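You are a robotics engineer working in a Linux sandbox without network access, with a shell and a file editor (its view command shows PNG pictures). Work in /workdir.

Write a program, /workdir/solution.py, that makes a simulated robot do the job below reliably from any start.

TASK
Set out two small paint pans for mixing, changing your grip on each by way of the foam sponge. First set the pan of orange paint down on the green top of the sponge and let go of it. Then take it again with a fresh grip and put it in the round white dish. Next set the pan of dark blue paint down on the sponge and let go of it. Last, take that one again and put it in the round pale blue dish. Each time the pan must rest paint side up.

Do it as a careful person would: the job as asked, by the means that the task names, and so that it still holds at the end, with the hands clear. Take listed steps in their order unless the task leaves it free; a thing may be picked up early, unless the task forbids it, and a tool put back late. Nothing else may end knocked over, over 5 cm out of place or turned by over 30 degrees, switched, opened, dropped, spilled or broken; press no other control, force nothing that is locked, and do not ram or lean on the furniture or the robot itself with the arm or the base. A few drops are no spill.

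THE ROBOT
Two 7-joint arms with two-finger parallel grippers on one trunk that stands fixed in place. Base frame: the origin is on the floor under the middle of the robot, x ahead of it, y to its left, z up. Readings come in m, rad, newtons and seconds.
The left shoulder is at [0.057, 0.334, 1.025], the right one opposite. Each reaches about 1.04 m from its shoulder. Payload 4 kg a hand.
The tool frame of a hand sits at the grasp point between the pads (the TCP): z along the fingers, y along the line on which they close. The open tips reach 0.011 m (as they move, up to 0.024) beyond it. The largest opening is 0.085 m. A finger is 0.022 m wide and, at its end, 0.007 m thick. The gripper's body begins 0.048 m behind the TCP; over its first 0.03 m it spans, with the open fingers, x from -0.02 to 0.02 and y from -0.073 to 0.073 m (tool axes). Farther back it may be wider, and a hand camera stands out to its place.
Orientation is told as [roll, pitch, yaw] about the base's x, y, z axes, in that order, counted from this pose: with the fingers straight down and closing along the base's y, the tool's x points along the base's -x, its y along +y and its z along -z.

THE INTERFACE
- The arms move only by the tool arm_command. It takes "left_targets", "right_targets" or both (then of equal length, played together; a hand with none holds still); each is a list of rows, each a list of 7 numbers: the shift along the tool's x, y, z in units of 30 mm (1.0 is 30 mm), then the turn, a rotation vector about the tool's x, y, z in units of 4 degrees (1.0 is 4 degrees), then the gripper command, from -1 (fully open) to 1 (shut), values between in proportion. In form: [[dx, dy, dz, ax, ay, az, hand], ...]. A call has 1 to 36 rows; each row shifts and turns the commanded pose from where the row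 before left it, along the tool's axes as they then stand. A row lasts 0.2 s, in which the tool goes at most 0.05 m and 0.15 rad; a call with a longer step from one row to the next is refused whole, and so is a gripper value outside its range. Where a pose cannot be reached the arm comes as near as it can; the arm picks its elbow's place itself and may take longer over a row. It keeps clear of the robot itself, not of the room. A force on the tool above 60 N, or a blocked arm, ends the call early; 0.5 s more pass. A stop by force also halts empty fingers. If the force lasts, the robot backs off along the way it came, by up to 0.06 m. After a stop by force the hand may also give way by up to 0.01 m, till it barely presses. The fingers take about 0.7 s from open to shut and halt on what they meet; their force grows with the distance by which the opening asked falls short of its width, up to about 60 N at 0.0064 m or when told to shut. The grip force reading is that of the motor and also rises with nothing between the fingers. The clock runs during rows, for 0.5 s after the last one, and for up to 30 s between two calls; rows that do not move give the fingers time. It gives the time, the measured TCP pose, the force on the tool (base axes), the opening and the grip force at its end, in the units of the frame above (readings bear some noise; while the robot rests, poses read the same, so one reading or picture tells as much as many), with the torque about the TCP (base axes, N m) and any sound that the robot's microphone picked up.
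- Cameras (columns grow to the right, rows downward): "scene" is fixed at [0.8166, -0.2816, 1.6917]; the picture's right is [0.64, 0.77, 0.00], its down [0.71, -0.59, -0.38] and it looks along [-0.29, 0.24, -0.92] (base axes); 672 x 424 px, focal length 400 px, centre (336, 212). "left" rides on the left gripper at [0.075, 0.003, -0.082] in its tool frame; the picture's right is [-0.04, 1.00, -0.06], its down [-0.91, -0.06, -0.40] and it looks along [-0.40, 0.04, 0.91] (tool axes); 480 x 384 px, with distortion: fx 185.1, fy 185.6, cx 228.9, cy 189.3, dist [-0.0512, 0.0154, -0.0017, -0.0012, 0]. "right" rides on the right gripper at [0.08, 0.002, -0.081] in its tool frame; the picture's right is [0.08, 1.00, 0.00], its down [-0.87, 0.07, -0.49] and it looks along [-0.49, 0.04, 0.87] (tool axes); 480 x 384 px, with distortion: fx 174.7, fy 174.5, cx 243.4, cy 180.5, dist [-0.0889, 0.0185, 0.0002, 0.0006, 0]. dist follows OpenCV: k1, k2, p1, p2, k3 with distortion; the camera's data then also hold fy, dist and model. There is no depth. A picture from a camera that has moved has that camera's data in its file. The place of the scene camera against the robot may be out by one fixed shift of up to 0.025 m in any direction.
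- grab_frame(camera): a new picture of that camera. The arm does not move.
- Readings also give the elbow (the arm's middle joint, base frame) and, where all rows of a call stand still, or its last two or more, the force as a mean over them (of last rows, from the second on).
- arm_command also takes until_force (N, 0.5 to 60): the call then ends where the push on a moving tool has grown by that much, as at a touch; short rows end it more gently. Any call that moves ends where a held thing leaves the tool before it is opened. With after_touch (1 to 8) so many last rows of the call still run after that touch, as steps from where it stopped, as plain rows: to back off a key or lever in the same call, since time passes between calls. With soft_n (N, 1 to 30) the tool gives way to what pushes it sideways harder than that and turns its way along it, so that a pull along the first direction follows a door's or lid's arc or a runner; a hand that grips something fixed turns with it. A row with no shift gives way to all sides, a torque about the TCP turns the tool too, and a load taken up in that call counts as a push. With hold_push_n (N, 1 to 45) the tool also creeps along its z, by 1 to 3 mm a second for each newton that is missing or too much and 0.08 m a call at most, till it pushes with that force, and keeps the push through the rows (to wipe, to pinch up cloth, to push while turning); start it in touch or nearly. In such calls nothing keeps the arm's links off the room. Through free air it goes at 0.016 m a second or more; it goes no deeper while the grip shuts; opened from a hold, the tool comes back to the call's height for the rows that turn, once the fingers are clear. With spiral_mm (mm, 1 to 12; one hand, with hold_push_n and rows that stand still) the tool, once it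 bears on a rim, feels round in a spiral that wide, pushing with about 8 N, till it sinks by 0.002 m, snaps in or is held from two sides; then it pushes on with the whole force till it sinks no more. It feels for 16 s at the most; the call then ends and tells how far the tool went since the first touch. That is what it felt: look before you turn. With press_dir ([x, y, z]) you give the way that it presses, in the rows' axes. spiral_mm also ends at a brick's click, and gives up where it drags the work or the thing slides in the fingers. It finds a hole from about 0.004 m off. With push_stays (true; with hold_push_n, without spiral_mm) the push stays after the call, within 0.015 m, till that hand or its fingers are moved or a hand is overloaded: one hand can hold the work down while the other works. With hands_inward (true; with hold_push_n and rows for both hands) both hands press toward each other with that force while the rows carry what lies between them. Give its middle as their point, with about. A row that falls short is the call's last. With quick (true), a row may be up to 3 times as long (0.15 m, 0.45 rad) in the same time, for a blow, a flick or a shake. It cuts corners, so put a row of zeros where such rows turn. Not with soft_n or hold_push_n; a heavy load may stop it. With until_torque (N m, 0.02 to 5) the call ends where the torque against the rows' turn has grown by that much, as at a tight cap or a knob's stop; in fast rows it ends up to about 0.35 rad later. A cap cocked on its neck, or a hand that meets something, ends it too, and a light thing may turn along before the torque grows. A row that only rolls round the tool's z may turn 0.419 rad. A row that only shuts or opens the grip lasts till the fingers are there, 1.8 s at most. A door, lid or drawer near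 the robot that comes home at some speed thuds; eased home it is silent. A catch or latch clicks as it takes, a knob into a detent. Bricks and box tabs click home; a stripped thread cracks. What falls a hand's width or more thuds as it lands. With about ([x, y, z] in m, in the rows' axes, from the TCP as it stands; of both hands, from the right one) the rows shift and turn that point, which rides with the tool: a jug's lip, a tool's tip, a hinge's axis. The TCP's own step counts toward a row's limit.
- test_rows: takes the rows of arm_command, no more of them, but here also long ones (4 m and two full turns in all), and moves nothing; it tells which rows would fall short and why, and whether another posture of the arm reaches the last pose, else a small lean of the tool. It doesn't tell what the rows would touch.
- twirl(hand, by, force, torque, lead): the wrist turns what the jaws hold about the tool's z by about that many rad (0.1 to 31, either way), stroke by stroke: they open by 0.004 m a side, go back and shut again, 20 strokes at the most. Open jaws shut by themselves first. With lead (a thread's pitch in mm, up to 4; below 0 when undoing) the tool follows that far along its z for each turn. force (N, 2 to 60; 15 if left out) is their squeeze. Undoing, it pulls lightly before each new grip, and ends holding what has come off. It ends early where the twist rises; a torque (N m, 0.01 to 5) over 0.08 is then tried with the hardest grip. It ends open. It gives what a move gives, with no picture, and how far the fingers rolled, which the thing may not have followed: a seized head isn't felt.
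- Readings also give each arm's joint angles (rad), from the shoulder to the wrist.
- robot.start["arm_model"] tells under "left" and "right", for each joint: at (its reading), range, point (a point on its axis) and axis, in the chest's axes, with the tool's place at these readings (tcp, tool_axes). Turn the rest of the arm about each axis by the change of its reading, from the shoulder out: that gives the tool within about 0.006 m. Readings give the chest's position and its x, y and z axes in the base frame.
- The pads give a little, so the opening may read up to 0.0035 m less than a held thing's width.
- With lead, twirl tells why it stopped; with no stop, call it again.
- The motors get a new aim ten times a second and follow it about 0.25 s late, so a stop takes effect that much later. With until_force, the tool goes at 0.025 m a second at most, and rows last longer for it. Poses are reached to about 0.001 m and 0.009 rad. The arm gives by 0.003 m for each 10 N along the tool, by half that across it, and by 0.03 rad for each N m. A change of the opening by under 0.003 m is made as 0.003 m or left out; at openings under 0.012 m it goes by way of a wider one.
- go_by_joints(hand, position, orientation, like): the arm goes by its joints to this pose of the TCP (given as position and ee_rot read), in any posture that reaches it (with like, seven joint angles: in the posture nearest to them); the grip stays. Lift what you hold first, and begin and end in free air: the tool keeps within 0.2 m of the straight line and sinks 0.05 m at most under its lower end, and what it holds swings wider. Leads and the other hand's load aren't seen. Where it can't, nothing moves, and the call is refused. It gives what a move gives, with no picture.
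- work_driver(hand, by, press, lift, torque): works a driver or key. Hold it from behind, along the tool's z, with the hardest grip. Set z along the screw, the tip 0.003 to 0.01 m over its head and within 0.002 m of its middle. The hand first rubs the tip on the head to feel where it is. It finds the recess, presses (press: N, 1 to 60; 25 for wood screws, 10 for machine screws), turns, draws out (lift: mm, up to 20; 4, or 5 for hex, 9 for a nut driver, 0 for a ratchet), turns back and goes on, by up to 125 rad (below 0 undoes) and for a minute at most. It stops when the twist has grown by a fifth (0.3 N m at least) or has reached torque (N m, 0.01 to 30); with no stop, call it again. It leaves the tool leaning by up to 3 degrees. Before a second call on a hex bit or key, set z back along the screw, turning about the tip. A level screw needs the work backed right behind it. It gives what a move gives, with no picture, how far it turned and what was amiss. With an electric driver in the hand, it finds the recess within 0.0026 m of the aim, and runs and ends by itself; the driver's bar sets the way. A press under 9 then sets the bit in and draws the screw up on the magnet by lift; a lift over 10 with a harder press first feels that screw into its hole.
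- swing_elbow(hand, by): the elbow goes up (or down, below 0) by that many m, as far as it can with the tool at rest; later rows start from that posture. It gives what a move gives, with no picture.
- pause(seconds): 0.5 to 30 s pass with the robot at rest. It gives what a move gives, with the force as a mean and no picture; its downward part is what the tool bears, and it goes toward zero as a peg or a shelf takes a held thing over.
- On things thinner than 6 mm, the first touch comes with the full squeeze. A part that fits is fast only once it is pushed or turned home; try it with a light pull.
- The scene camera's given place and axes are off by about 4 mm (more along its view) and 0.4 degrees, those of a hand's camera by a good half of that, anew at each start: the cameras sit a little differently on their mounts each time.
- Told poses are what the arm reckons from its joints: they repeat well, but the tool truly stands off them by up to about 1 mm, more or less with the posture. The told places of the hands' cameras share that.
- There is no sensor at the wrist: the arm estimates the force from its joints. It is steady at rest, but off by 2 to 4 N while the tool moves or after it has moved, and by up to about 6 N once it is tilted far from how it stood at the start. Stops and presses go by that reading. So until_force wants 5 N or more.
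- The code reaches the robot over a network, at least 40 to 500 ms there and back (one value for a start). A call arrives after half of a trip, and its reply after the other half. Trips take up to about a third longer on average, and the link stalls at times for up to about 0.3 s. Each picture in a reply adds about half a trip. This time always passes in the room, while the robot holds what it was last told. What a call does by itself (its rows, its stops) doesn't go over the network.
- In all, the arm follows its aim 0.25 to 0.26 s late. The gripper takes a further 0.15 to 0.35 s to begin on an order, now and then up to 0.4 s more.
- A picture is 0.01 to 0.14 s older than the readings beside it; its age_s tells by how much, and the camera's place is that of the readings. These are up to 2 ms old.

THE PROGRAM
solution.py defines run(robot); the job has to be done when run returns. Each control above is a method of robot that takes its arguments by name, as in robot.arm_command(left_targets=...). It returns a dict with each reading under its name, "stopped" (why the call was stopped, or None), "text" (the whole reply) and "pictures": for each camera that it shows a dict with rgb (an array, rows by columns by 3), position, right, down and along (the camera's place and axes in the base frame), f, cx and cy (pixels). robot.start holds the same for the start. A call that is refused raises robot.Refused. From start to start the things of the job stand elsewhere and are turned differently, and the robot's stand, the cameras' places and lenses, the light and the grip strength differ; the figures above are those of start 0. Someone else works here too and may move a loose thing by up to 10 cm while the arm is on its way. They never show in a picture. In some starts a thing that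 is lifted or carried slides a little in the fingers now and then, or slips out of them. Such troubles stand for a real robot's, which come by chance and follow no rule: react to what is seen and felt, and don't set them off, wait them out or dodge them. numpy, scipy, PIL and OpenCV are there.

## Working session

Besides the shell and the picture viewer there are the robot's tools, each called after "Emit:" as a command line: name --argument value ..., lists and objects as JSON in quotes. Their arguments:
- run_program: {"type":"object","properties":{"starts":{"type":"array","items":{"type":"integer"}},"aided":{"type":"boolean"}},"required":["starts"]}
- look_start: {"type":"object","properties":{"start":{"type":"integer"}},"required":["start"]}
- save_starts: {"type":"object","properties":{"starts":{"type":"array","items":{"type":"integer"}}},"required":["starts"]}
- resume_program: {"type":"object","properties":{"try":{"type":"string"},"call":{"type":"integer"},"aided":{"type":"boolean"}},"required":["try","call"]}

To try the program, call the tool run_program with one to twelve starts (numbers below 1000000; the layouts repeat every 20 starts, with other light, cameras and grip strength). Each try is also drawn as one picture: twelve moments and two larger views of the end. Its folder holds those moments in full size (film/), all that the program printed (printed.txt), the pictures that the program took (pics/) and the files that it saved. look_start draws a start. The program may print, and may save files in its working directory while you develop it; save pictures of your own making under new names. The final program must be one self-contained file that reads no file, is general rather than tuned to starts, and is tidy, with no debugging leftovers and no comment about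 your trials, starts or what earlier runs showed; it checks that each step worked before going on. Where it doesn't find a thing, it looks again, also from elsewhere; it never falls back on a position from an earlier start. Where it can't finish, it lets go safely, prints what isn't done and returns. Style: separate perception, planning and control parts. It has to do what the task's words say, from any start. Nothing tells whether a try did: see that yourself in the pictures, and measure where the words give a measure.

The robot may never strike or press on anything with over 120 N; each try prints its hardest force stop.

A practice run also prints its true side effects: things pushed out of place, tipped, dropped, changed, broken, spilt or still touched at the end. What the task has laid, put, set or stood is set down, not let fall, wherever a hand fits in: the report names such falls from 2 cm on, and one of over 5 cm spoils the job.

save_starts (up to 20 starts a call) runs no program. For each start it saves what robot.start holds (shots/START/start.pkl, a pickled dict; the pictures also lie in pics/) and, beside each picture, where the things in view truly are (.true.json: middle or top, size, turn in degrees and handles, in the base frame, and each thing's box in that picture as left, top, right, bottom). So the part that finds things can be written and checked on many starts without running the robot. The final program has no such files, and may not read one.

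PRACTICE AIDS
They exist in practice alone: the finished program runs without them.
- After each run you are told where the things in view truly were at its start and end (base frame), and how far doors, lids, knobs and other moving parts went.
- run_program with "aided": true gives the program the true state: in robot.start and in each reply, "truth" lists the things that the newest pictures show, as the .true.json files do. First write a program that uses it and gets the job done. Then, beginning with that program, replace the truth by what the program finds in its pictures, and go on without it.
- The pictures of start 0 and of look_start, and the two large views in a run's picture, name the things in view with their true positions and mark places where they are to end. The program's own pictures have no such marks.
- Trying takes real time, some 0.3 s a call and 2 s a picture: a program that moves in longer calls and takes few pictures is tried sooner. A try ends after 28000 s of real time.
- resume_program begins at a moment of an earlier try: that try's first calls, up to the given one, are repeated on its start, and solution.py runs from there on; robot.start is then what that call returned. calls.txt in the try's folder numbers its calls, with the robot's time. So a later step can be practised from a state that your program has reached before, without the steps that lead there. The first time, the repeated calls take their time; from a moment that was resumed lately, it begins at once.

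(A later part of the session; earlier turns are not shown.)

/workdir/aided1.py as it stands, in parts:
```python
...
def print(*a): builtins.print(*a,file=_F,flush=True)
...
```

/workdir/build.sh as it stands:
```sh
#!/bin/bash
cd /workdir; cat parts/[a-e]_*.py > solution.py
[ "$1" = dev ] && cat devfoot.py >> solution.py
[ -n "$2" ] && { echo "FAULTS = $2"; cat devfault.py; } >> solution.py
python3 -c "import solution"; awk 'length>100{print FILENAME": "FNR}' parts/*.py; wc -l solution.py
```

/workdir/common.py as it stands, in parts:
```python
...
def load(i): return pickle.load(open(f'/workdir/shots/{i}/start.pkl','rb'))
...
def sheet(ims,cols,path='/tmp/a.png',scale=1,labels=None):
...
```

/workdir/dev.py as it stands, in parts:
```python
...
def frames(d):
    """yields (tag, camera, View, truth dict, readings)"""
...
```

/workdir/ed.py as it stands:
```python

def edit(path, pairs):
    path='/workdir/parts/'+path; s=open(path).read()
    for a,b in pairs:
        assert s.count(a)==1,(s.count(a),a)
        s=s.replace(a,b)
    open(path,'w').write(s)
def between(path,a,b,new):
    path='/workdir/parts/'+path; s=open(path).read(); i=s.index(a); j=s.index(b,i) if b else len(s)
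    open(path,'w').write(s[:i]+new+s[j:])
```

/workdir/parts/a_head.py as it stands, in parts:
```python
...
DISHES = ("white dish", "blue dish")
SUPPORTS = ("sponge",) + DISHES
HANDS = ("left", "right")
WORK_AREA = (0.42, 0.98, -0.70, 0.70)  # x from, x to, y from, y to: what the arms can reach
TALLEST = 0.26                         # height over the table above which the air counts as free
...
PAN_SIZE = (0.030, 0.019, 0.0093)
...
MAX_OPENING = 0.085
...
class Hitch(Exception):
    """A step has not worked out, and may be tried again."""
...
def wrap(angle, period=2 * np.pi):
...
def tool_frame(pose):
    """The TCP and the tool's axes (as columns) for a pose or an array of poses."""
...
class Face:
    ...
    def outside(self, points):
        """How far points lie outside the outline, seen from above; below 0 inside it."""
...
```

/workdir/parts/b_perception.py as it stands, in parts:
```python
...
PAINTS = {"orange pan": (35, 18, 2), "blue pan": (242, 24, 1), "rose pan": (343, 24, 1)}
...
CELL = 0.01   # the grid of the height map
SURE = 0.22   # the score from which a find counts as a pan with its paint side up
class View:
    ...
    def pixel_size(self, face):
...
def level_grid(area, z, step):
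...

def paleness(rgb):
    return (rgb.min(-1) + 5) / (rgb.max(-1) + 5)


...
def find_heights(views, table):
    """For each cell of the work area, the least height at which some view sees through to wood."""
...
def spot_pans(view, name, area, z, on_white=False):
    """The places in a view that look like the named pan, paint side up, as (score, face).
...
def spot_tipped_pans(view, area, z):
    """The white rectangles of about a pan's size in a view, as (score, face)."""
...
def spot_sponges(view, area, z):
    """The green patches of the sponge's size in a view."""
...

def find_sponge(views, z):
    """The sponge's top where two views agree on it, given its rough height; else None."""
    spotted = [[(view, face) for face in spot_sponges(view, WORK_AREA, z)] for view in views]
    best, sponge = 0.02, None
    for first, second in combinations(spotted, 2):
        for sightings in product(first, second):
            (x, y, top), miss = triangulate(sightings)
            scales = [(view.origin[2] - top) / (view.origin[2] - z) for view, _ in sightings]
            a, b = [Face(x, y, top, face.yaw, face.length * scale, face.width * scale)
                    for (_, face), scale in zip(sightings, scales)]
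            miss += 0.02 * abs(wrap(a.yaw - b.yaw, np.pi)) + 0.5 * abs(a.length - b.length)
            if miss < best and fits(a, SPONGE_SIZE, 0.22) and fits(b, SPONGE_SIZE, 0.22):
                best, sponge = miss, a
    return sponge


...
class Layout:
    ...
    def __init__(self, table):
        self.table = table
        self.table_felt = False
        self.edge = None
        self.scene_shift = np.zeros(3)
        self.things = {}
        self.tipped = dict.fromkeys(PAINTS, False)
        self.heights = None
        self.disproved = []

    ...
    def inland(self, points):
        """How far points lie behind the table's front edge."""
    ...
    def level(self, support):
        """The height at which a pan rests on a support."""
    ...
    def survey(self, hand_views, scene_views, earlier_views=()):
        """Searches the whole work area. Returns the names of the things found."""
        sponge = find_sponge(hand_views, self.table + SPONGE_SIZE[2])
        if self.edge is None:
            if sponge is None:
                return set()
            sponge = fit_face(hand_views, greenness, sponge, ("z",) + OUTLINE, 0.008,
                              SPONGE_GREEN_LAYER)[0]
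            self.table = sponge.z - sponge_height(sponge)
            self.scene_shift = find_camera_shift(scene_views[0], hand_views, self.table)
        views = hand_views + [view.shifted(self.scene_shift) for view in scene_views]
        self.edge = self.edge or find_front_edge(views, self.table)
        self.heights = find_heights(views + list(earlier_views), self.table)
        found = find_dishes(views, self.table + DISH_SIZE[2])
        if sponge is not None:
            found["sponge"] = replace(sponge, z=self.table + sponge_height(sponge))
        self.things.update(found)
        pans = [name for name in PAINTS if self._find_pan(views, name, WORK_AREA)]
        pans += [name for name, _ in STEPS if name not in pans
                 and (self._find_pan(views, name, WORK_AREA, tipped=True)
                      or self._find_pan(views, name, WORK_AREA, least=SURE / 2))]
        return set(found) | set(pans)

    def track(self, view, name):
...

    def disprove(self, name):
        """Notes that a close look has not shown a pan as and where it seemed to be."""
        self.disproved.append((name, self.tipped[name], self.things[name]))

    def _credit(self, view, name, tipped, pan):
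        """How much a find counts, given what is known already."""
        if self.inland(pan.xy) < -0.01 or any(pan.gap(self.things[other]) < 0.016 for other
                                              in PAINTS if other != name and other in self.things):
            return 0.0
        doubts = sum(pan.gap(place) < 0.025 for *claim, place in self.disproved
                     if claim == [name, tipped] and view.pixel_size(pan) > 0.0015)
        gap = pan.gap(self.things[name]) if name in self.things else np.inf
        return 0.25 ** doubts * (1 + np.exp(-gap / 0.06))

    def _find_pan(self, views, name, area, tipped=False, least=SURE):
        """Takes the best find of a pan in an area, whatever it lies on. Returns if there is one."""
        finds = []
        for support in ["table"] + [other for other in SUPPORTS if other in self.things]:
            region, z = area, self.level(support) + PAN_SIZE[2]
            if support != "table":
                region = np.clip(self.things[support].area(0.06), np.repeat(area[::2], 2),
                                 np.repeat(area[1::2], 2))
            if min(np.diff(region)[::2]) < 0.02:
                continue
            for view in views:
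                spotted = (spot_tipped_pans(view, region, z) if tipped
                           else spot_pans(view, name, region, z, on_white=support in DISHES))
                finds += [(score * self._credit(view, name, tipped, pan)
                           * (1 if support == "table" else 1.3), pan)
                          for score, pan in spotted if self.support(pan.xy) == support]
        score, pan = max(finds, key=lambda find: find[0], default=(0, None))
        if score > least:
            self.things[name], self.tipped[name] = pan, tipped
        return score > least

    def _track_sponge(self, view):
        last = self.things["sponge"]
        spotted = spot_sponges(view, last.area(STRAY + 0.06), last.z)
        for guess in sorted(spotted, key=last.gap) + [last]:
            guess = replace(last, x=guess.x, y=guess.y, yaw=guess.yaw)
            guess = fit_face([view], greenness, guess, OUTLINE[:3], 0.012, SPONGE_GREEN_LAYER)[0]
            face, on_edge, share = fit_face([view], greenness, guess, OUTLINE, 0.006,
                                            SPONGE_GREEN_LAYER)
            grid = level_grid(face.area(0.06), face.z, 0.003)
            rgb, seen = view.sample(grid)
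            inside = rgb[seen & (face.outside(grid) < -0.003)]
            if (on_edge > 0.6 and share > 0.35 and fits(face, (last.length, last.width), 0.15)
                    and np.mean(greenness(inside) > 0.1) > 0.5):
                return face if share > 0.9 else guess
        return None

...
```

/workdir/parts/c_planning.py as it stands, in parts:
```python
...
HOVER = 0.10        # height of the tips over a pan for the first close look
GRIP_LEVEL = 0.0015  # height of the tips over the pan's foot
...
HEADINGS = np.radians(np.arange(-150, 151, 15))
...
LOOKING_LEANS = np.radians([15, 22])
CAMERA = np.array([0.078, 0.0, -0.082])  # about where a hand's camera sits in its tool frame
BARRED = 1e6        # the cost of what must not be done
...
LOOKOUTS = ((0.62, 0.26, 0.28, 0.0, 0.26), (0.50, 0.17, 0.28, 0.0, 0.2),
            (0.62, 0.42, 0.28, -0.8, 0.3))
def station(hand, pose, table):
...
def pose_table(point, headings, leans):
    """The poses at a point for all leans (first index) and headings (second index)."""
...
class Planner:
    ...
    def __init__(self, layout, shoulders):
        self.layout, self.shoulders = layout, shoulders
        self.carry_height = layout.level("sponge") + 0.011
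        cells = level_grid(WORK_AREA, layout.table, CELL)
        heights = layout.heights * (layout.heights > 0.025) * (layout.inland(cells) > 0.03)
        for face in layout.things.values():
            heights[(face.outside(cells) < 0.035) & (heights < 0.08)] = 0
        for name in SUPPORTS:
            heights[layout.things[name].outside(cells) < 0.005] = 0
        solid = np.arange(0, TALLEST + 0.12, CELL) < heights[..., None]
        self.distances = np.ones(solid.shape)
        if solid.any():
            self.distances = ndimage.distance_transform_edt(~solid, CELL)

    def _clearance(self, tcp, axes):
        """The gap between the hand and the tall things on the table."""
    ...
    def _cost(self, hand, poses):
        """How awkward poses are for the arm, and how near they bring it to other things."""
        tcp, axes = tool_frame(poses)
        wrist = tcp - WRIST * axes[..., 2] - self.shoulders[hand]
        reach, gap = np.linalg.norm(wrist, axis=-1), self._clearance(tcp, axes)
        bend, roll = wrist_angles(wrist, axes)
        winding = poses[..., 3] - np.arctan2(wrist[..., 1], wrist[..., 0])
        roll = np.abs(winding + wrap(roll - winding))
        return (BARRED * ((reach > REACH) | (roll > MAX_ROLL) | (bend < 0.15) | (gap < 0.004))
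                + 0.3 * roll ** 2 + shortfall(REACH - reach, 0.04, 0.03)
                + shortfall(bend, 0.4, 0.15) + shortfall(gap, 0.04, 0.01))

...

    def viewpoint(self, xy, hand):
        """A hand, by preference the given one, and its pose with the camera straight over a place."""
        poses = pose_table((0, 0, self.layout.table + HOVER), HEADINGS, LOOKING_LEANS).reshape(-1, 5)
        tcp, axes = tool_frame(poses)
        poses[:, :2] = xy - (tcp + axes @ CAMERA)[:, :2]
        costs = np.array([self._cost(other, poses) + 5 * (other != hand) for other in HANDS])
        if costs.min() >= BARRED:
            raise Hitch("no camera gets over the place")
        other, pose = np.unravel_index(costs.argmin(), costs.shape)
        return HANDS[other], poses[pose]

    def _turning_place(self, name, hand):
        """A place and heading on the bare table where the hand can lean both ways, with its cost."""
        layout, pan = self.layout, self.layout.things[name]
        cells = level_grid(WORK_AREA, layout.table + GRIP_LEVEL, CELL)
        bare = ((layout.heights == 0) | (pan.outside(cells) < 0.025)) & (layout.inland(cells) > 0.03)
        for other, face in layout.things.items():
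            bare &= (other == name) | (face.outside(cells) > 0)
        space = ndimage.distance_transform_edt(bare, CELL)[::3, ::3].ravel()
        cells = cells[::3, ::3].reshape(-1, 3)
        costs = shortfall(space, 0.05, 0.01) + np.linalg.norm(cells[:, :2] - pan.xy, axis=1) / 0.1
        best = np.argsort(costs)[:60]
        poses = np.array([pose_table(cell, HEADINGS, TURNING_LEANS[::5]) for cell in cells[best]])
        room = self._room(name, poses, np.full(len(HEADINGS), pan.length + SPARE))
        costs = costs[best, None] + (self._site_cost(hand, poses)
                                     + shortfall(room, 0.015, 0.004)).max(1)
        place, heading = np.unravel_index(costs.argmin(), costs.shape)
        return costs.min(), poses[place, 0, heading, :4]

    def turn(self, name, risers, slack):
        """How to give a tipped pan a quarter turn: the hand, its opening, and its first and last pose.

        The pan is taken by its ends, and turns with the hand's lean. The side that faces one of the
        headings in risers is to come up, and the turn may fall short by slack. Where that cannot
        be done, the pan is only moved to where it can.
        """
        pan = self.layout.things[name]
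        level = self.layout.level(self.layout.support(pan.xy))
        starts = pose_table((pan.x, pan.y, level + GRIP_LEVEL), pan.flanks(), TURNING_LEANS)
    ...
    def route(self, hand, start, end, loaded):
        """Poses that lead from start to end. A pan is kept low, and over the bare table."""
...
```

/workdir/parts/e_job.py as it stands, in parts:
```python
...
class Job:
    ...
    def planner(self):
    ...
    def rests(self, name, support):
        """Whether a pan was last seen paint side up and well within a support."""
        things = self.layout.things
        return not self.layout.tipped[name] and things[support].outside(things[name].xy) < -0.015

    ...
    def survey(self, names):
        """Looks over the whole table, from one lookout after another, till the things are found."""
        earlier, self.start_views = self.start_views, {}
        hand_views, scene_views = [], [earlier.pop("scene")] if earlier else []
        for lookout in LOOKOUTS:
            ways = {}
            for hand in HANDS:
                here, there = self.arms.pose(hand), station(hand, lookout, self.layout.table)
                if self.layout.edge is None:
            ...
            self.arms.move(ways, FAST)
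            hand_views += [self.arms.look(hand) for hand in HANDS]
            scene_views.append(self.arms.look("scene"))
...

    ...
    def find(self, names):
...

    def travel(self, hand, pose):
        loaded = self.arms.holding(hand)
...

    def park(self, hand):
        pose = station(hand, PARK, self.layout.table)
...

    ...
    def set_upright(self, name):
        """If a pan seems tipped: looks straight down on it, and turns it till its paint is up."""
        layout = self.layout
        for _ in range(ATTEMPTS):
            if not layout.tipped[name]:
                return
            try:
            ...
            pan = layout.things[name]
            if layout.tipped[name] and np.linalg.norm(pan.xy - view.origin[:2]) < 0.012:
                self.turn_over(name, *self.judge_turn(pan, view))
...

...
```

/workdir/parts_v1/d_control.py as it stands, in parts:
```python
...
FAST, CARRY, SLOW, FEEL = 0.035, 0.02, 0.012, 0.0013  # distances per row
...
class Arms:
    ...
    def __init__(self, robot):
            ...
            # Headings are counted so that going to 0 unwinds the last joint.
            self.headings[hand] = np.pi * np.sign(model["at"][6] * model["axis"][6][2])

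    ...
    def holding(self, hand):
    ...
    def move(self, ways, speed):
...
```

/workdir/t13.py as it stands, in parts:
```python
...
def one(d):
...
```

View /tmp/a.png

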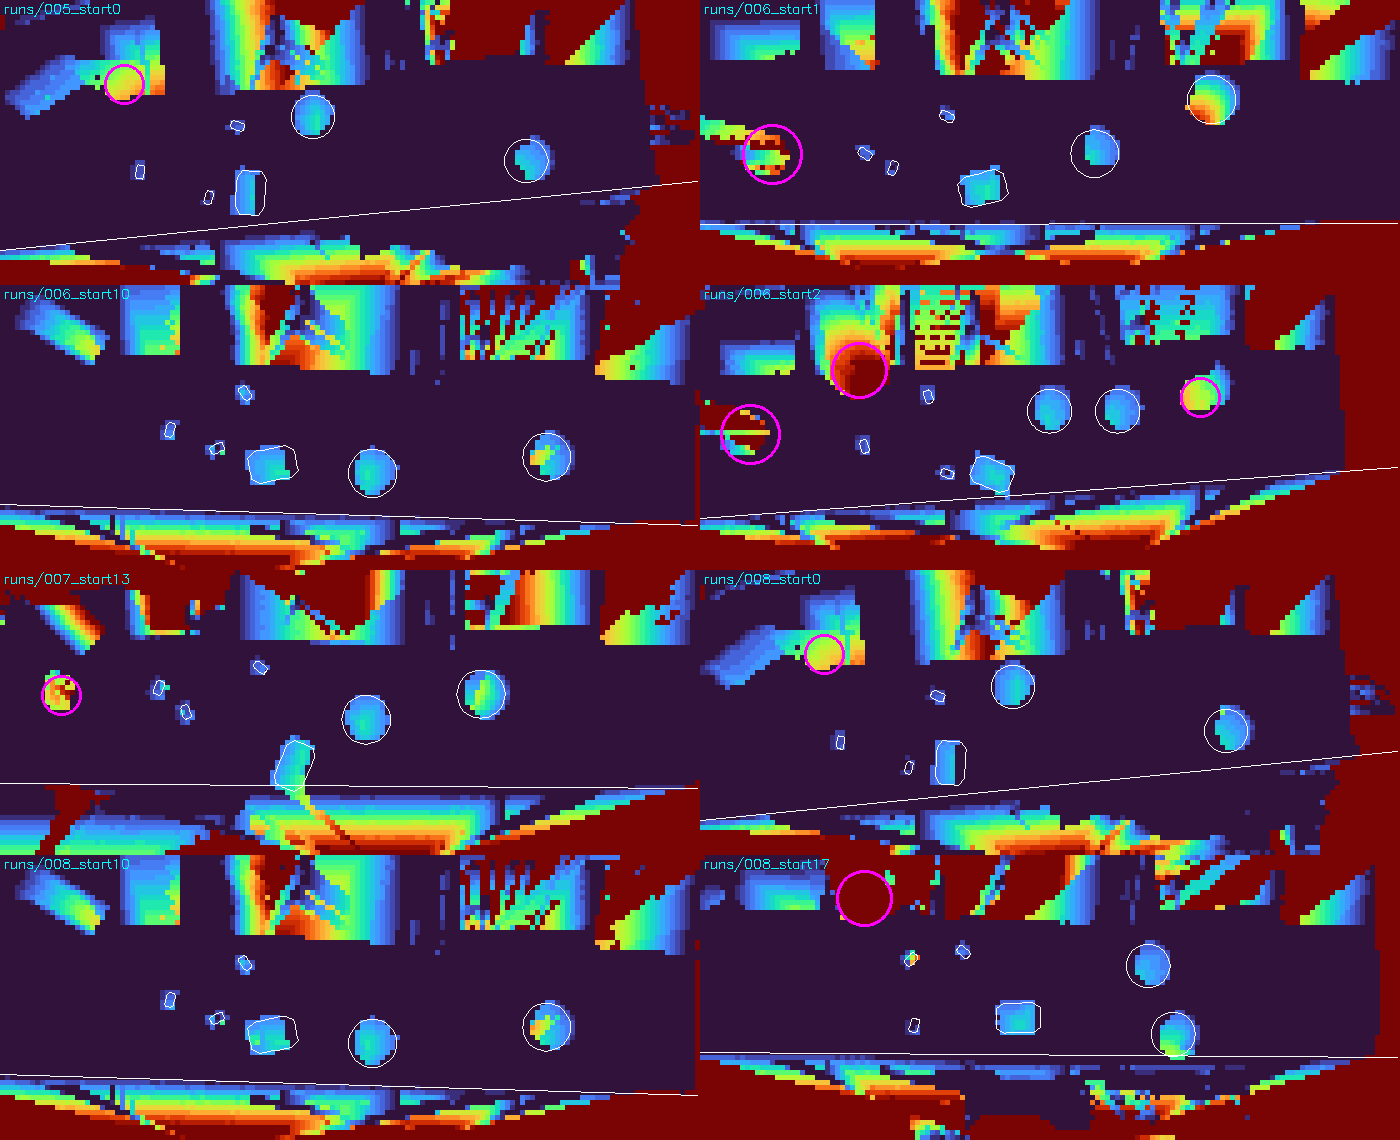

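```bash
cd /workdir && python3 - <<'E'
from ed import *
P='b_perception.py'
between(P,"    def disprove(self","    def _track_sponge",'''    def disprove(self, name):
        """Notes that a close look has not shown a pan as and where it seemed to be."""
        self.disproved.append((name, self.upright[name], self.things[name]))

    def _other_heights(self, views):
        """The height map of all that stands on the table, without the things of the job."""
        cells = level_grid(WORK_AREA, self.table, CELL)
        heights = find_heights(views, self.table) * (self.inland(cells) > 0.03)
        for face in self.things.values():
            heights[face.outside(cells) < np.where(heights < 0.08, 0.035, 0.018)] = 0
        return heights

    def _trust(self, view, name, pan, tipped):
        """How much a find counts, given how close the view is and what is known already."""
        others = [self.things[other] for other in self.upright if other != name]
        if self.inland(pan.xy) < -0.01 or any(pan.gap(other) < 0.016 for other in others):
            return 0.0
        if view.pixel_size(pan) < 0.0015:
            return 1.5
        return 0.25 ** sum(pan.gap(place) < 0.025 for other, upright, place in self.disproved
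                           if other == name and not (upright and tipped))

    def _find_pan(self, views, name, area, tipped=False, least=SURE):
        """Takes the best find of a pan in an area, whatever it lies on. Returns if there is one."""
        finds = []
        for support in ["table"] + [other for other in SUPPORTS if other in self.things]:
            region = area if support == "table" else overlap(area, self.things[support].area(0.06))
            z = self.level(support) + PAN_SIZE[2]
            for view in views if region else ():
                spotted = (spot_tipped_pans(view, region, z) if tipped
                           else spot_pans(view, name, region, z, on_white=support in DISHES))
                finds += [(score * self._trust(view, name, pan, tipped), support, pan)
                          for score, pan in spotted if self.support(pan.xy) == support]

        def rating(find):
            score, support, pan = find
            gap = pan.gap(self.things[name]) if name in self.things else np.inf
            return score * (1 + np.exp(-gap / 0.06)) * (1 if support == "table" else 1.3)

        finds = [find for find in finds if find[0] > least]
        if finds:
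            score, _, self.things[name] = max(finds, key=rating)
            self.upright[name] = score > SURE and not tipped
        return bool(finds)

''')
edit(P,[
("        self.tipped = dict.fromkeys(PAINTS, False)\n","        self.upright = {}  # for each pan found: whether it surely lies paint side up\n"),
("        self.heights = find_heights(views + list(earlier_views), self.table)\n",""),
("        return set(found) | set(pans)\n","        self.heights = self._other_heights(views + list(earlier_views))\n        return set(found) | set(pans)\n"),
("def paleness(rgb):",'''def overlap(a, b):
    """The part that two areas share, or None if that is too small for a pan."""
    area = max(a[0], b[0]), min(a[1], b[1]), max(a[2], b[2]), min(a[3], b[3])
    return area if min(area[1] - area[0], area[3] - area[2]) > PAN_SIZE[1] else None


def paleness(rgb):'''),
])
P='c_planning.py'
between(P,"        cells = level_grid(WORK_AREA, layout.table, CELL)\n        heights = layout","        self.distances = np.ones",'''        heights = layout.heights * (layout.heights > 0.025)
        solid = np.arange(0, TALLEST + 0.12, CELL) < heights[..., None]
''')
between(P,"    def viewpoint(","        space = ndimage",'''    def viewpoint(self, xy, hand):
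        """A hand, if possible the given one, and its pose with the camera right over a place."""
        poses = np.concatenate(pose_table((0, 0, self.layout.table + HOVER), HEADINGS,
                                          LOOKING_LEANS))
        tcp, axes = tool_frame(poses)
        poses[:, :2] = xy - (tcp + axes @ CAMERA)[:, :2]
        costs = np.array([self._cost(other, poses) + 5 * (other != hand) for other in HANDS])
        costs += BARRED * (self._clearance(*tool_frame(poses)) < 0.01)
        if costs.min() >= BARRED:
            raise Hitch("no camera gets safely over the place")
        other, pose = np.unravel_index(costs.argmin(), costs.shape)
        return HANDS[other], poses[pose]

    def _turning_place(self, name, hand):
        """The best place and heading on the bare table for leaning both ways, after its cost."""
        layout, pan = self.layout, self.layout.things[name]
        cells = level_grid(WORK_AREA, layout.table + GRIP_LEVEL, CELL)
        bare = (layout.heights == 0) & (layout.inland(cells) > 0.03)
        for other, face in layout.things.items():
            bare &= (other == name) | (face.outside(cells) > 0)
''')
edit(P,[
(" | (bend < 0.15) | (gap < 0.004))"," | (bend < 0.15))"),
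('"""How to give a tipped pan a quarter turn: the hand, its opening, and its first and last pose.','"""How to give a tipped pan a quarter turn: the hand, its opening, first and last pose.'),
])
edit('e_job.py',[
("return not self.layout.tipped[name] and","return self.layout.upright[name] and"),
("            if not layout.tipped[name]:","            if layout.upright[name]:"),
("if layout.tipped[name] and np","if not layout.upright[name] and np"),
('"""If a pan seems tipped: looks straight down on it, and turns it till its paint is up."""','"""In any doubt, looks straight down on a pan, and turns it till its paint side is up."""'),
])
E
cat > devfoot.py <<'E'


import pickle as _pickle, time as _time, traceback as _tb, sys as _sys
_run = run
class _Rec:
    def __init__(s, r):
        s._r = r; s.start = r.start; s.Refused = r.Refused; s.log = [('start', r.start)]; s.f = open('out.txt', 'w'); s.last = None
    def say(s, *a): print(*a, file=s.f, flush=True)
    def _tag(s):
        fr = _sys._getframe(2); names = []; job = None
        while fr:
            if isinstance(fr.f_locals.get('self'), Job): names.append(fr.f_code.co_name); job = fr.f_locals['self']
            fr = fr.f_back
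        return '<'.join(n for n in names if n not in ('look', 'do', 'bring') and n[0] != '_'), job
    def _truth(s, st):
        r = [(t['name'][:4], t['centre'], t['yaw'], t['tilt']) for t in st.get('truth', []) if t['name'] in ('gamboge pan', 'ultramarine pan')]
        new = [q for q in r if q not in (s.last or [])]; s.last = r or s.last
        return new
    def arm_command(s, **k):
        st = s._r.arm_command(**k); tag, job = s._tag(); s.log.append((tag, st))
        for h in HANDS:
            if h + '_targets' in k:
                e = st[h + '_ee_rot']
                s.say(len(s.log) - 1, tag, h[0], 't', st['t'], 'n', len(k[h + '_targets']), np.round(st[h + '_position'], 3), 'h%.0f l%.0f' % (np.degrees(wrap(e[2] - np.pi)), np.degrees(e[1])), 'F%.0f' % np.linalg.norm(st[h + '_ft_force']), 'w', st[h + '_gripper_width'], 'gf%.0f' % st[h + '_grip_force'], (st['stopped'] or '')[11:55], [l for l in st['text'].split('\n') if 'reach' in l] or '', s._truth(st) or '')
        return st
    def grab_frame(s, camera):
        st = s._r.grab_frame(camera=camera); tag, job = s._tag()
        s.log.append(('pic %s %s' % (tag, camera), st, dict(table=job.layout.table, edge=job.layout.edge, shift=job.layout.scene_shift, things={n: vars(f) for n, f in job.layout.things.items()})))
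        s.say(len(s.log) - 1, 'pic', tag, camera)
        return st
    def __getattr__(s, n): return getattr(s._r, n)
def run(robot):
    rec = _Rec(robot)
    fm = lambda f: np.round([f.x, f.y, f.z, f.yaw, f.length, f.width], 4).tolist()
    po = lambda p: (np.round(p[:3], 3).tolist(), np.degrees(p[3:]).round().tolist())
    hooks = [(Layout, 'track', lambda s, a, r: ('     track', a[1], r and fm(s.things[a[1]]))),
             (Layout, 'track_tipped', lambda s, a, r: ('     TIPPED', a[1], r and fm(s.things[a[1]]))),
             (Layout, 'set_table', lambda s, a, r: ('     table %.4f' % s.table,)),
             (Job, 'judge_turn', lambda s, a, r: ('JUDGE', r)),
             (Planner, 'turn', lambda s, a, r: ('TURN', r[0], round(r[1], 3), po(r[2]), po(r[3]))),
             (Planner, 'grip', lambda s, a, g: ('PLAN', a[:2], g and (g.hand, 'endwise' if g.endwise else 'sides', np.degrees([g.heading, g.end_heading, g.lean]).round().tolist(), round(float(g.spare), 3)))),
             (Layout, 'survey', lambda s, a, r: ('SURVEY %.4f' % s.table, s.upright, {n: fm(s.things[n])[:2] for n in r}))]
    olds = [getattr(c, n) for c, n, _ in hooks]
    for (c, n, say), old in zip(hooks, olds):
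        def _new(self_, *a, old=old, say=say):
            r = old(self_, *a); rec.say(*say(self_, a, r)); return r
        setattr(c, n, _new)
    try: _run(rec)
    finally:
        for (c, n, _), old in zip(hooks, olds): setattr(c, n, old)
        for e in rec.log:
            for p in e[1]['pictures'].values(): p['rgb'] = cv2.imencode('.png', p['rgb'])[1]
        _pickle.dump(rec.log, open('log.pkl', 'wb'))
E
python3 t13.py 006 007 008 009; python3 t14.py; ./build.sh dev; for r in 22 23 24 28; do grep -n -i -E "held thing|left the tool" runs/009_start$r/calls.txt | tail -1; done; head -5 runs/009_start22/calls.txt; grep -n "draw_back<let_go" runs/009_start2[348]/out.txt | cut -c1-60
```

```text
runs/006_start1 [113, 136, 92, 84, 143, 25]
runs/006_start2 [129, 122, 48, 30, 153, 59]
runs/008_start0 [129, 125, 28, 51, 112, 131]
runs/008_start17 [119, 97, 54, 32, 128, 169]
runs/008_start18 found only set()
runs/008_start19 [87, 81, 129, 28, 84, 120]
runs/008_start21 [109, 132, 96, 80, 145, 33]
runs/009_start22 [125, 118, 42, 27, 151, 57]
1483 solution.py
1 5.9 s arm_command
2 6.0 s grab_frame
3 6.2 s grab_frame
4 6.4 s grab_frame
5 11.7 s arm_command
runs/009_start23/out.txt:51:38 draw_back<let_go<bring right 
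runs/009_start23/out.txt:105:75 draw_back<let_go<bring left 
runs/009_start24/out.txt:76:50 draw_back<let_go<bring left t
runs/009_start28/out.txt:26:20 draw_back<let_go<bring left t
runs/009_start28/out.txt:76:52 draw_back<let_go<bring left tTraceback (most recent call last):
  File "/workdir/t13.py", line 19, in <module>
    if len(r)<6 or e>12 or any(L.tipped.values()): print(d,r,e,L.tipped)
                               ^^^^^^^^
AttributeError: 'Layout' object has no attribute 'tipped'
```

```bash
cd /workdir && sed -i 's/any(L.tipped.values()): print(d,r,e,L.tipped)/not all(L.upright.values()): print(d,r,e,L.upright)/' t13.py && python3 - <<'E'
import pickle
log=pickle.load(open('runs/009_start23/log.pkl','rb')); print(log[75][0],list(log[75][1].keys()),list(log[75][1]['pictures']))
E
```

```text
draw_back<let_go<bring ['stopped', 'text', 't', 'left_position', 'left_ee_rot', 'left_ft_force', 'left_torque', 'left_gripper_width', 'left_grip_force', 'left_joint angles', 'left_elbow', 'right_position', 'right_ee_rot', 'right_ft_force', 'right_torque', 'right_gripper_width', 'right_grip_force', 'right_joint angles', 'right_elbow', "left joints allow a turn about the tool's z of", 'chest position', 'chest axes', 'truth', 'pictures'] []
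```

Emit:
resume_program --try "009_start24" --call 54 --aided true

```text
start 24: the program crashed; ended at 80 s after 1 calls; force stops 0; side effects: pan gamboge tipped; picture: runs/010_start24/film.png
truly, at the start (base frame, m): gamboge pan middle [0.62, 0.11, 0.811], turned 75.0 degrees; sponge middle [0.664, -0.048, 0.824]; mixing dish middle [0.639, -0.258, 0.819], turned -73.0 degrees; ultramarine pan middle [0.747, 0.242, 0.811], turned -136.0 degrees; mixing dish middle [0.699, -0.469, 0.819], turned -21.0 degrees; permanent rose pan middle [0.811, 0.105, 0.811], turned -14.0 degrees
truly, at the end (base frame, m): gamboge pan middle [0.656, 0.036, 0.817], turned -164.0 degrees; sponge middle [0.664, -0.048, 0.824]; mixing dish middle [0.639, -0.258, 0.819], turned -73.0 degrees; ultramarine pan middle [0.747, 0.242, 0.811], turned -136.0 degrees; mixing dish middle [0.699, -0.469, 0.819], turned -21.0 degrees; measuring jug middle [0.774, 0.486, 0.885], turned 146.0 degrees; permanent rose pan middle [0.811, 0.105, 0.811], turned -14.0 degrees
truly, parts that move: brush drawer slides from 0 (shut) to 355 (open) mm: 0 at the start, 0 to 0 on the way, 0 at the end; paint drawer slides from 0 (shut) to 355 (open) mm: 0 at the start, 0 to 0 on the way, 0 at the end
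Stopped: the left hand fell short of its pose
Traceback (most recent call last):
  File "solution.py", line 1478, in run
    try: _run(rec)
         ~~~~^^^^^
  File "solution.py", line 1426, in run
    part()
    ~~~~^^
  File "solution.py", line 1424, in <lambda>
    for part in (job.do, job.let_go, lambda: job.park(job.hand)):
                                             ~~~~~~~~^^^^^^^^^^
  File "solution.py", line 1229, in park
    self.travel(hand, pose)
    ~~~~~~~~~~~^^^^^^^^^^^^
  File "solution.py", line 1223, in travel
    route = self.planner().route(hand, self.arms.pose(hand), pose, loaded)
            ~~~~~~~~~~~~^^
  File "solution.py", line 1176, in planner
    return Planner(self.layout, self.arms.shoulders)
  File "solution.py", line 832, in __init__
    self.carry_height = layout.level("sponge") + 0.011
                        ~~~~~~~~~~~~^^^^^^^^^^
  File "solution.py", line 626, in level
    return self.things[support].z
           ~~~~~~~~~~~^^^^^^^^^
KeyError: 'sponge'
```

```bash
cd /workdir && python3 - <<'E'
from ed import *
edit('d_control.py',[('np.pi * np.sign(model["at"][6] * model["axis"][6][2])','model["at"][6] * np.sign(model["axis"][6][2])')])
P='e_job.py'
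between(P,"        for lookout in LOOKOUTS:","            hand_views +=",'''        self.arms.openings = dict.fromkeys(HANDS, MAX_OPENING)
        for lookout in LOOKOUTS:
            try:
                self.arms.move({hand: self.route(hand, station(hand, lookout, self.layout.table))
                                for hand in HANDS}, FAST)
            except Hitch as hitch:
                print(f"On the way to a lookout: {hitch}")
''')
between(P,"    def travel(self","    def park(",'''    def route(self, hand, pose):
        """The way to a pose. Till the table has been seen, the hand first takes that height."""
        here = self.arms.pose(hand)
        if self.layout.heights is None:
            return [np.r_[here[:2], pose[2], (here[3:] + pose[3:]) / 2], pose]
        return self.planner().route(hand, here, pose, self.arms.holding(hand))

    def travel(self, hand, pose):
        self.arms.move({hand: self.route(hand, pose)}, CARRY if self.arms.holding(hand) else FAST)

''')
E
./build.sh dev
```

```text
1485 solution.py
```

Emit:
resume_program --try "009_start24" --call 54 --aided true

```text
start 24: the program ran to its end; ended at 284 s after 107 calls; force stops 0; side effects: none; picture: runs/011_start24/film.png
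truly, at the start (base frame, m): gamboge pan middle [0.62, 0.11, 0.811], turned 75.0 degrees; sponge middle [0.664, -0.048, 0.824]; mixing dish middle [0.639, -0.258, 0.819], turned -73.0 degrees; ultramarine pan middle [0.747, 0.242, 0.811], turned -136.0 degrees; mixing dish middle [0.699, -0.469, 0.819], turned -21.0 degrees; permanent rose pan middle [0.811, 0.105, 0.811], turned -14.0 degrees
truly, at the end (base frame, m): gamboge pan middle [0.639, -0.257, 0.816], turned -90.0 degrees; sponge middle [0.665, -0.051, 0.824]; mixing dish middle [0.641, -0.258, 0.819], turned -72.0 degrees; ultramarine pan middle [0.699, -0.469, 0.816], turned -105.0 degrees; mixing dish middle [0.701, -0.469, 0.819], turned -21.0 degrees; measuring jug middle [0.774, 0.486, 0.885], turned 146.0 degrees; brush pot middle [0.638, -0.701, 0.862], turned -163.0 degrees
truly, parts that move: round paintbrush bristles turns from 0 (shut) to 55 (open) degrees: 0 at the start, 0 to 0 on the way, 0 at the end; paint tin lid turns from 0 (shut) to 180 (open) degrees: -0 at the start, -0 to -0 on the way, -0 at the end
```

Emit:
resume_program --try "009_start28" --call 52 --aided true

```text
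start 28: the program ran to its end; ended at 90 s after 13 calls; force stops 0; side effects: pan gamboge tipped; picture: runs/012_start28/film.png
truly, at the start (base frame, m): gamboge pan middle [0.7, 0.218, 0.799], turned 147.0 degrees; sponge middle [0.687, 0.017, 0.812]; mixing dish middle [0.732, -0.13, 0.807], turned 180.0 degrees; ultramarine pan middle [0.758, 0.367, 0.799], turned 28.0 degrees; mixing dish middle [0.734, -0.391, 0.807], turned 104.0 degrees
truly, at the end (base frame, m): gamboge pan middle [0.749, 0.043, 0.805], turned -150.0 degrees; sponge middle [0.687, 0.017, 0.812]; mixing dish middle [0.732, -0.13, 0.807], turned 180.0 degrees; ultramarine pan middle [0.758, 0.367, 0.799], turned 28.0 degrees; mixing dish middle [0.734, -0.391, 0.807], turned 104.0 degrees; measuring jug middle [0.724, -0.609, 0.866], turned 117.0 degrees; brush pot middle [0.81, 0.559, 0.853], turned 33.0 degrees; mixing palette middle [0.997, -0.377, 0.802], turned -88.0 degrees
truly, parts that move: brush drawer slides from 0 (shut) to 347 (open) mm: 0 at the start, 0 to 0 on the way, 0 at the end; paint tin lid turns from 0 (shut) to 180 (open) degrees: -0 at the start, -0 to -0 on the way, -0 at the end; paint drawer slides from 0 (shut) to 347 (open) mm: 0 at the start, 0 to 0 on the way, 0 at the end
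Stopped: not found: blue dish, blue pan, orange pan, sponge, white dish
Not done: setting the orange pan down on the sponge
Not done: setting the orange pan down on the white dish
Not done: setting the blue pan down on the sponge
Not done: setting the blue pan down on the blue dish
```

```bash
cd /workdir && head -42 runs/011_start24/out.txt | cut -c1-230; echo; cut -c1-200 runs/012_start28/out.txt | head -8; cat > t9.py <<'E'
from dev import *
F=frames('runs/012_start28'); G=frames('runs/008_start18')
sheet([f[2].rgb.astype(np.uint8) for f in F[3:] if f[1]!='scene'][:4]+[f[2].rgb.astype(np.uint8) for f in G[3:5]],3)
for FF in F,G:
  z=FF[-1][3]['sponge']['top_z']; print('true',FF[-1][3]['sponge']['centre'],z)
  for f in FF[:9]: print(f[0][:10],f[1],[np.round([s.x,s.y,s.yaw,s.length,s.width],3).tolist() for s in spot_sponges(f[2],WORK_AREA,z)])
E
python3 t9.py
```

```text
1 survey l t 78.3 n 4 [0.617 0.26  1.193] h0 l15 F1 w 0.0851 gf0   [('gamb', [0.656, 0.036, 0.817], -164.0, 90), ('ultr', [0.747, 0.242, 0.811], -136.0, 0)]
1 survey r t 78.3 n 4 [ 0.617 -0.26   1.193] h-0 l15 F1 w 0.0851 gf0   
2 pic survey left
3 pic survey right
4 pic survey scene
SURVEY 0.7991 {'blue pan': True, 'rose pan': True, 'orange pan': False} {'rose pan': [0.8134, 0.1074], 'blue dish': [0.7056, -0.4709], 'white dish': [0.6398, -0.2581], 'sponge': [0.6664, -0.0457], 'orange pan': [0.6553, 0.0356], '
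5 travel<park<approach<look_down_on<set_upright r t 98.8 n 8 [ 0.497 -0.441  1.105] h-0 l15 F2 w 0.0851 gf0   
6 travel<approach<look_down_on<set_upright l t 102.3 n 10 [0.608 0.064 0.925] h-30 l15 F1 w 0.0851 gf0   
7 pic look_down_on<set_upright left
     track orange pan False
     TIPPED orange pan [0.6559, 0.0372, 0.8181, 1.7899, 0.0327, 0.0114]
8 travel<approach<look_down_on<judge_turn<set_upright l t 104.4 n 3 [0.531 0.048 0.926] h-30 l15 F1 w 0.0851 gf0   
9 pic look_down_on<judge_turn<set_upright left
10 travel<approach<look_down_on<judge_turn<set_upright l t 107.6 n 7 [0.687 0.08  0.925] h-30 l15 F3 w 0.0851 gf0   
11 pic look_down_on<judge_turn<set_upright left
JUDGE ([np.float64(-2.9224627352534736)], 0.6)
TURN left 0.045 ([0.653, 0.037, 0.801], [-167.0, -32.0]) ([0.66, 0.2, 0.801], [75.0, 58.0])
12 travel<approach<turn_over<set_upright l t 112.7 n 20 [0.596 0.025 0.927] h-168 l-32 F2 w 0.0451 gf0   
13 turn_over<set_upright l t 114.2 n 4 [0.646 0.034 0.867] h-168 l-32 F1 w 0.0451 gf0   
14 straddle<turn_over<set_upright l t 115.3 n 2 [0.647 0.035 0.85 ] h-168 l-32 F3 w 0.0451 gf0   
15 straddle<turn_over<set_upright l t 119.7 n 35 [0.647 0.037 0.832] h-167 l-32 F6 w 0.0451 gf0 row 18 (left hand): the force on the tool ch  [('gamb', [0.656, 0.037, 0.817], -167.0, 90)]
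16 straddle<turn_over<set_upright l t 121.4 n 22 [0.647 0.037 0.832] h-167 l-32 F6 w 0.0451 gf0 row 5 (left hand): the force on the tool cha  [('gamb', [0.656, 0.037, 0.817], 126.0, 90)]
     table 0.8084
17 straddle<turn_over<set_upright l t 122.3 n 1 [0.647 0.034 0.836] h-167 l-32 F4 w 0.0451 gf0   
18 seize<turn_over<set_upright l t 123.6 n 1 [0.647 0.033 0.838] h-168 l-32 F6 w 0.0325 gf20   [('gamb', [0.657, 0.036, 0.817], -70.0, 90)]
19 carry_to<turn_over<set_upright l t 125.3 n 4 [0.646 0.033 0.877] h-168 l-32 F1 w 0.0325 gf21   [('gamb', [0.656, 0.036, 0.856], -65.0, 90)]
20 travel<carry_to<turn_over<set_upright l t 132.9 n 34 [0.662 0.206 0.88 ] h75 l-32 F2 w 0.0325 gf20   [('gamb', [0.659, 0.197, 0.858], 170.0, 90)]
21 turn_over<set_upright l t 136.9 n 16 [0.657 0.188 0.843] h75 l58 F3 w 0.0325 gf20   [('gamb', [0.663, 0.209, 0.833], -107.0, 1)]
22 set_down<turn_over<set_upright l t 138.0 n 2 [0.657 0.19  0.833] h75 l58 F3 w 0.0325 gf20   [('gamb', [0.663, 0.211, 0.823], -107.0, 1)]
23 set_down<turn_over<set_upright l t 140.4 n 18 [0.657 0.19  0.828] h75 l58 F3 w 0.0325 gf20 row 9 (left hand): the force on the tool cha  [('gamb', [0.662, 0.21, 0.818], -107.0, 1)]
24 set_down<turn_over<set_upright l t 142.2 n 14 [0.656 0.19  0.828] h75 l58 F3 w 0.0325 gf20 row 5 (left hand): the force on the tool cha  [('gamb', [0.662, 0.21, 0.818], -106.0, 1)]
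25 release<set_down<turn_over<set_upright l t 143.5 n 1 [0.656 0.19  0.828] h75 l58 F3 w 0.0444 gf0   [('gamb', [0.662, 0.209, 0.811], -110.0, 0)]
26 draw_back<release<set_down<turn_over<set_upright l t 146.0 n 8 [0.634 0.105 0.931] h75 l58 F3 w 0.0444 gf0   
27 travel<approach<look_down_on<set_upright l t 149.8 n 14 [0.608 0.214 0.935] h-15 l15 F1 w 0.0847 gf0   
28 pic look_down_on<set_upright left
     track orange pan [0.6622, 0.21, 0.8177, 2.8006, 0.03, 0.0187]
PLAN ('orange pan', 'sponge') ('left', 'sides', [-20.0, -15.0, 8.0], 0.022)
29 travel<approach<take l t 152.3 n 3 [0.648 0.215 0.934] h-19 l8 F1 w 0.0403 gf0   
30 pic aim<take left
     track orange pan [0.6632, 0.21, 0.8177, 2.8037, 0.0303, 0.0185]
31 take l t 154.3 n 4 [0.662 0.21  0.864] h-19 l8 F3 w 0.0403 gf0   
32 pic aim<take left

1 survey l t 79.1 n 10 [0.616 0.259 1.001] h-0 l15 F2 w 0.0852 gf0   [('gamb', [0.749, 0.043, 0.805], -150.0, 50), ('ultr', [0.758, 0.367, 0.799], 28.0, 0)]
1 survey r t 79.1 n 10 [ 0.617 -0.26   1.001] h-0 l15 F2 w 0.0852 gf0   
2 pic survey left
3 pic survey right
4 pic survey scene
SURVEY 0.6942 {} {}
5 survey l t 81.8 n 6 [0.499 0.171 1.   ] h0 l12 F2 w 0.0852 gf0   
5 survey r t 81.8 n 6 [ 0.497 -0.17   1.   ] h0 l12 F3 w 0.0852 gf0   
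true [0.687, 0.017, 0.812] 0.828
pic survey left [[0.689, 0.021, 0.927, 0.099, 0.067]]
pic survey right [[0.687, 0.014, 0.927, 0.098, 0.066]]
pic survey scene [[0.674, 0.023, 0.927, 0.099, 0.066]]
pic survey left [[0.689, 0.021, 0.927, 0.098, 0.068]]
pic survey right [[0.686, 0.014, 0.921, 0.099, 0.066]]
pic survey scene [[0.673, 0.023, 0.927, 0.098, 0.065]]
pic survey left []
pic survey right []
pic survey scene [[0.674, 0.023, 0.927, 0.098, 0.065]]
true [0.65, 0.137, 0.715] 0.729
start scene [[0.651, 0.138, 1.138, 0.088, 0.06]]
start right [[0.649, 0.129, 1.144, 0.086, 0.057]]
start left [[0.649, 0.134, 1.138, 0.084, 0.057]]
pic survey left [[0.65, 0.139, 1.144, 0.084, 0.057]]
pic survey right []
pic survey scene [[0.651, 0.138, 1.138, 0.088, 0.06]]
pic survey left [[0.65, 0.138, 1.144, 0.082, 0.056]]
pic survey right [[0.646, 0.129, 1.131, 0.087, 0.057]]
pic survey scene [[0.651, 0.138, 1.144, 0.088, 0.06]]
```

View /tmp/a.png

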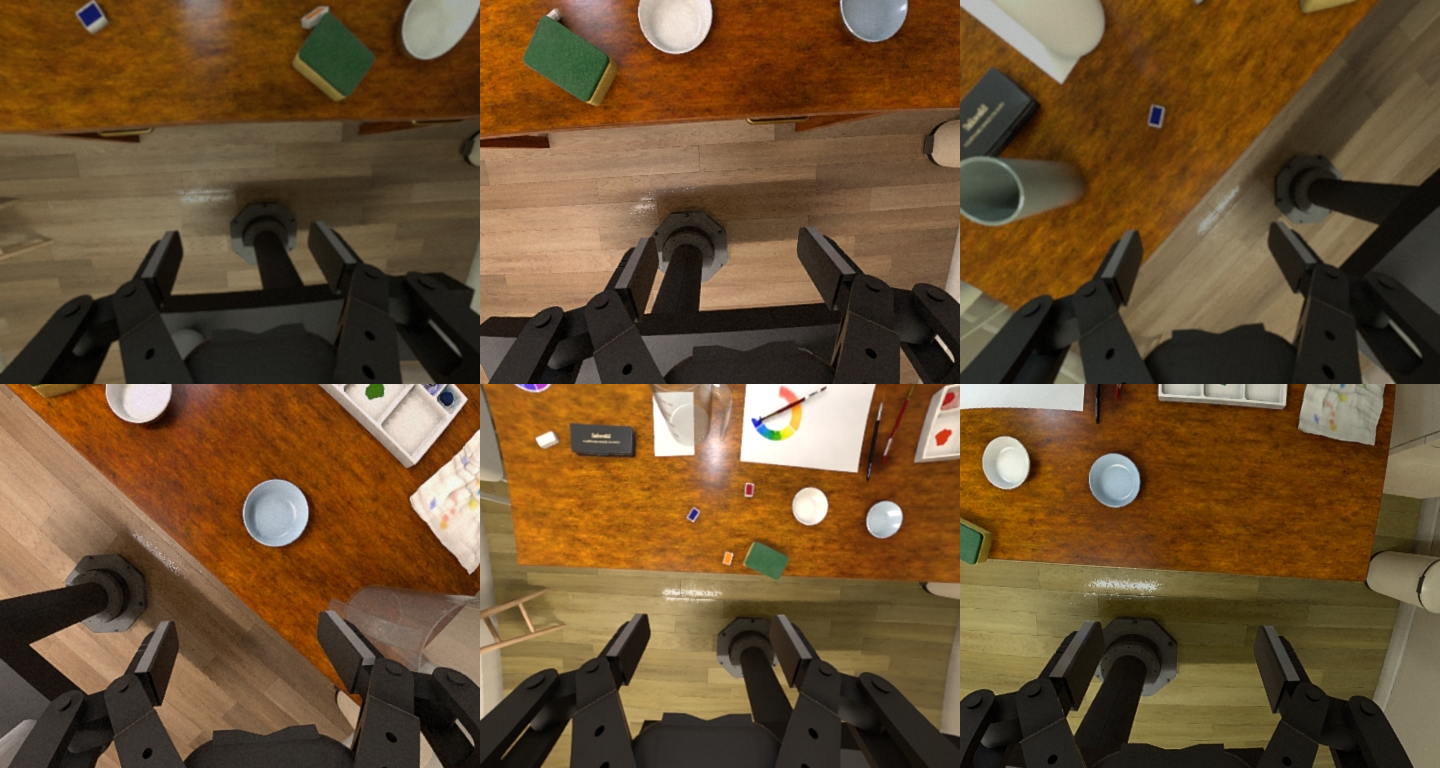

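```bash
cd /workdir && python3 - <<'E'
from ed import *
P='b_perception.py'
edit(P,[('''def find_sponge(views, z):
    """The sponge's top where two views agree on it, given its rough height; else None."""
''','''def find_sponge(views, z):
    """The sponge's top where two views agree on it, given a guess at its height; else None."""
    return next(filter(None, (match_sponge(views, z + dz) for dz in (0, 0.07, -0.07, 0.13))), None)


def match_sponge(views, z):
''')])
E
./build.sh dev
```

```text
1489 solution.py
```

Emit:
resume_program --try "009_start28" --call 52 --aided true

```text
start 28: the program ran to its end; ended at 267 s after 104 calls; force stops 0; side effects: none; picture: runs/013_start28/film.png
truly, at the start (base frame, m): gamboge pan middle [0.7, 0.218, 0.799], turned 147.0 degrees; sponge middle [0.687, 0.017, 0.812]; mixing dish middle [0.732, -0.13, 0.807], turned 180.0 degrees; ultramarine pan middle [0.758, 0.367, 0.799], turned 28.0 degrees; mixing dish middle [0.734, -0.391, 0.807], turned 104.0 degrees
truly, at the end (base frame, m): gamboge pan middle [0.734, -0.131, 0.804], turned 90.0 degrees; sponge middle [0.687, 0.017, 0.812]; mixing dish middle [0.733, -0.13, 0.807], turned 180.0 degrees; ultramarine pan middle [0.735, -0.393, 0.804], turned -90.0 degrees; mixing dish middle [0.734, -0.391, 0.807], turned 104.0 degrees; measuring jug middle [0.724, -0.609, 0.866], turned 117.0 degrees; brush pot middle [0.81, 0.559, 0.853], turned 33.0 degrees
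truly, parts that move: paint drawer slides from 0 (shut) to 347 (open) mm: 0 at the start, 0 to 0 on the way, 0 at the end; round paintbrush bristles turns from 0 (shut) to 55 (open) degrees: 0 at the start, 0 to 0 on the way, 0 at the end; paint tin lid turns from 0 (shut) to 180 (open) degrees: -0 at the start, -0 to -0 on the way, -0 at the end
```

Emit:
resume_program --try "009_start23" --call 75 --aided true

```text
start 23: the program ran to its end; ended at 312 s after 115 calls; force stops 0; side effects: none; picture: runs/014_start23/film.png
truly, at the start (base frame, m): gamboge pan middle [0.718, 0.257, 0.813], turned -59.0 degrees; sponge middle [0.661, 0.095, 0.825]; mixing dish middle [0.777, -0.043, 0.82], turned -160.0 degrees; ultramarine pan middle [0.755, 0.36, 0.813], turned 3.0 degrees; mixing dish middle [0.69, -0.244, 0.82], turned -38.0 degrees; permanent rose pan middle [0.816, 0.196, 0.813], turned -2.0 degrees
truly, at the end (base frame, m): gamboge pan middle [0.778, -0.041, 0.817], turned -120.0 degrees; sponge middle [0.661, 0.095, 0.825]; mixing dish middle [0.779, -0.042, 0.82], turned -160.0 degrees; ultramarine pan middle [0.691, -0.244, 0.817], turned -75.0 degrees; mixing dish middle [0.691, -0.244, 0.82], turned -38.0 degrees; brush pot middle [0.81, -0.379, 0.865], turned -140.0 degrees
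truly, parts that move: brush drawer slides from 0 (shut) to 353 (open) mm: 0 at the start, 0 to 0 on the way, 0 at the end; round paintbrush bristles turns from 0 (shut) to 55 (open) degrees: 0 at the start, 0 to 0 on the way, 0 at the end; paint tin lid turns from 0 (shut) to 180 (open) degrees: -0 at the start, -0 to -0 on the way, -0 at the end; paint drawer slides from 0 (shut) to 353 (open) mm: 0 at the start, 0 to 0 on the way, 0 at the end
Bringing the blue pan to the sponge: stopped in row 5 (left hand): the held thing left the tool; the commanded pose is now the measured one
```

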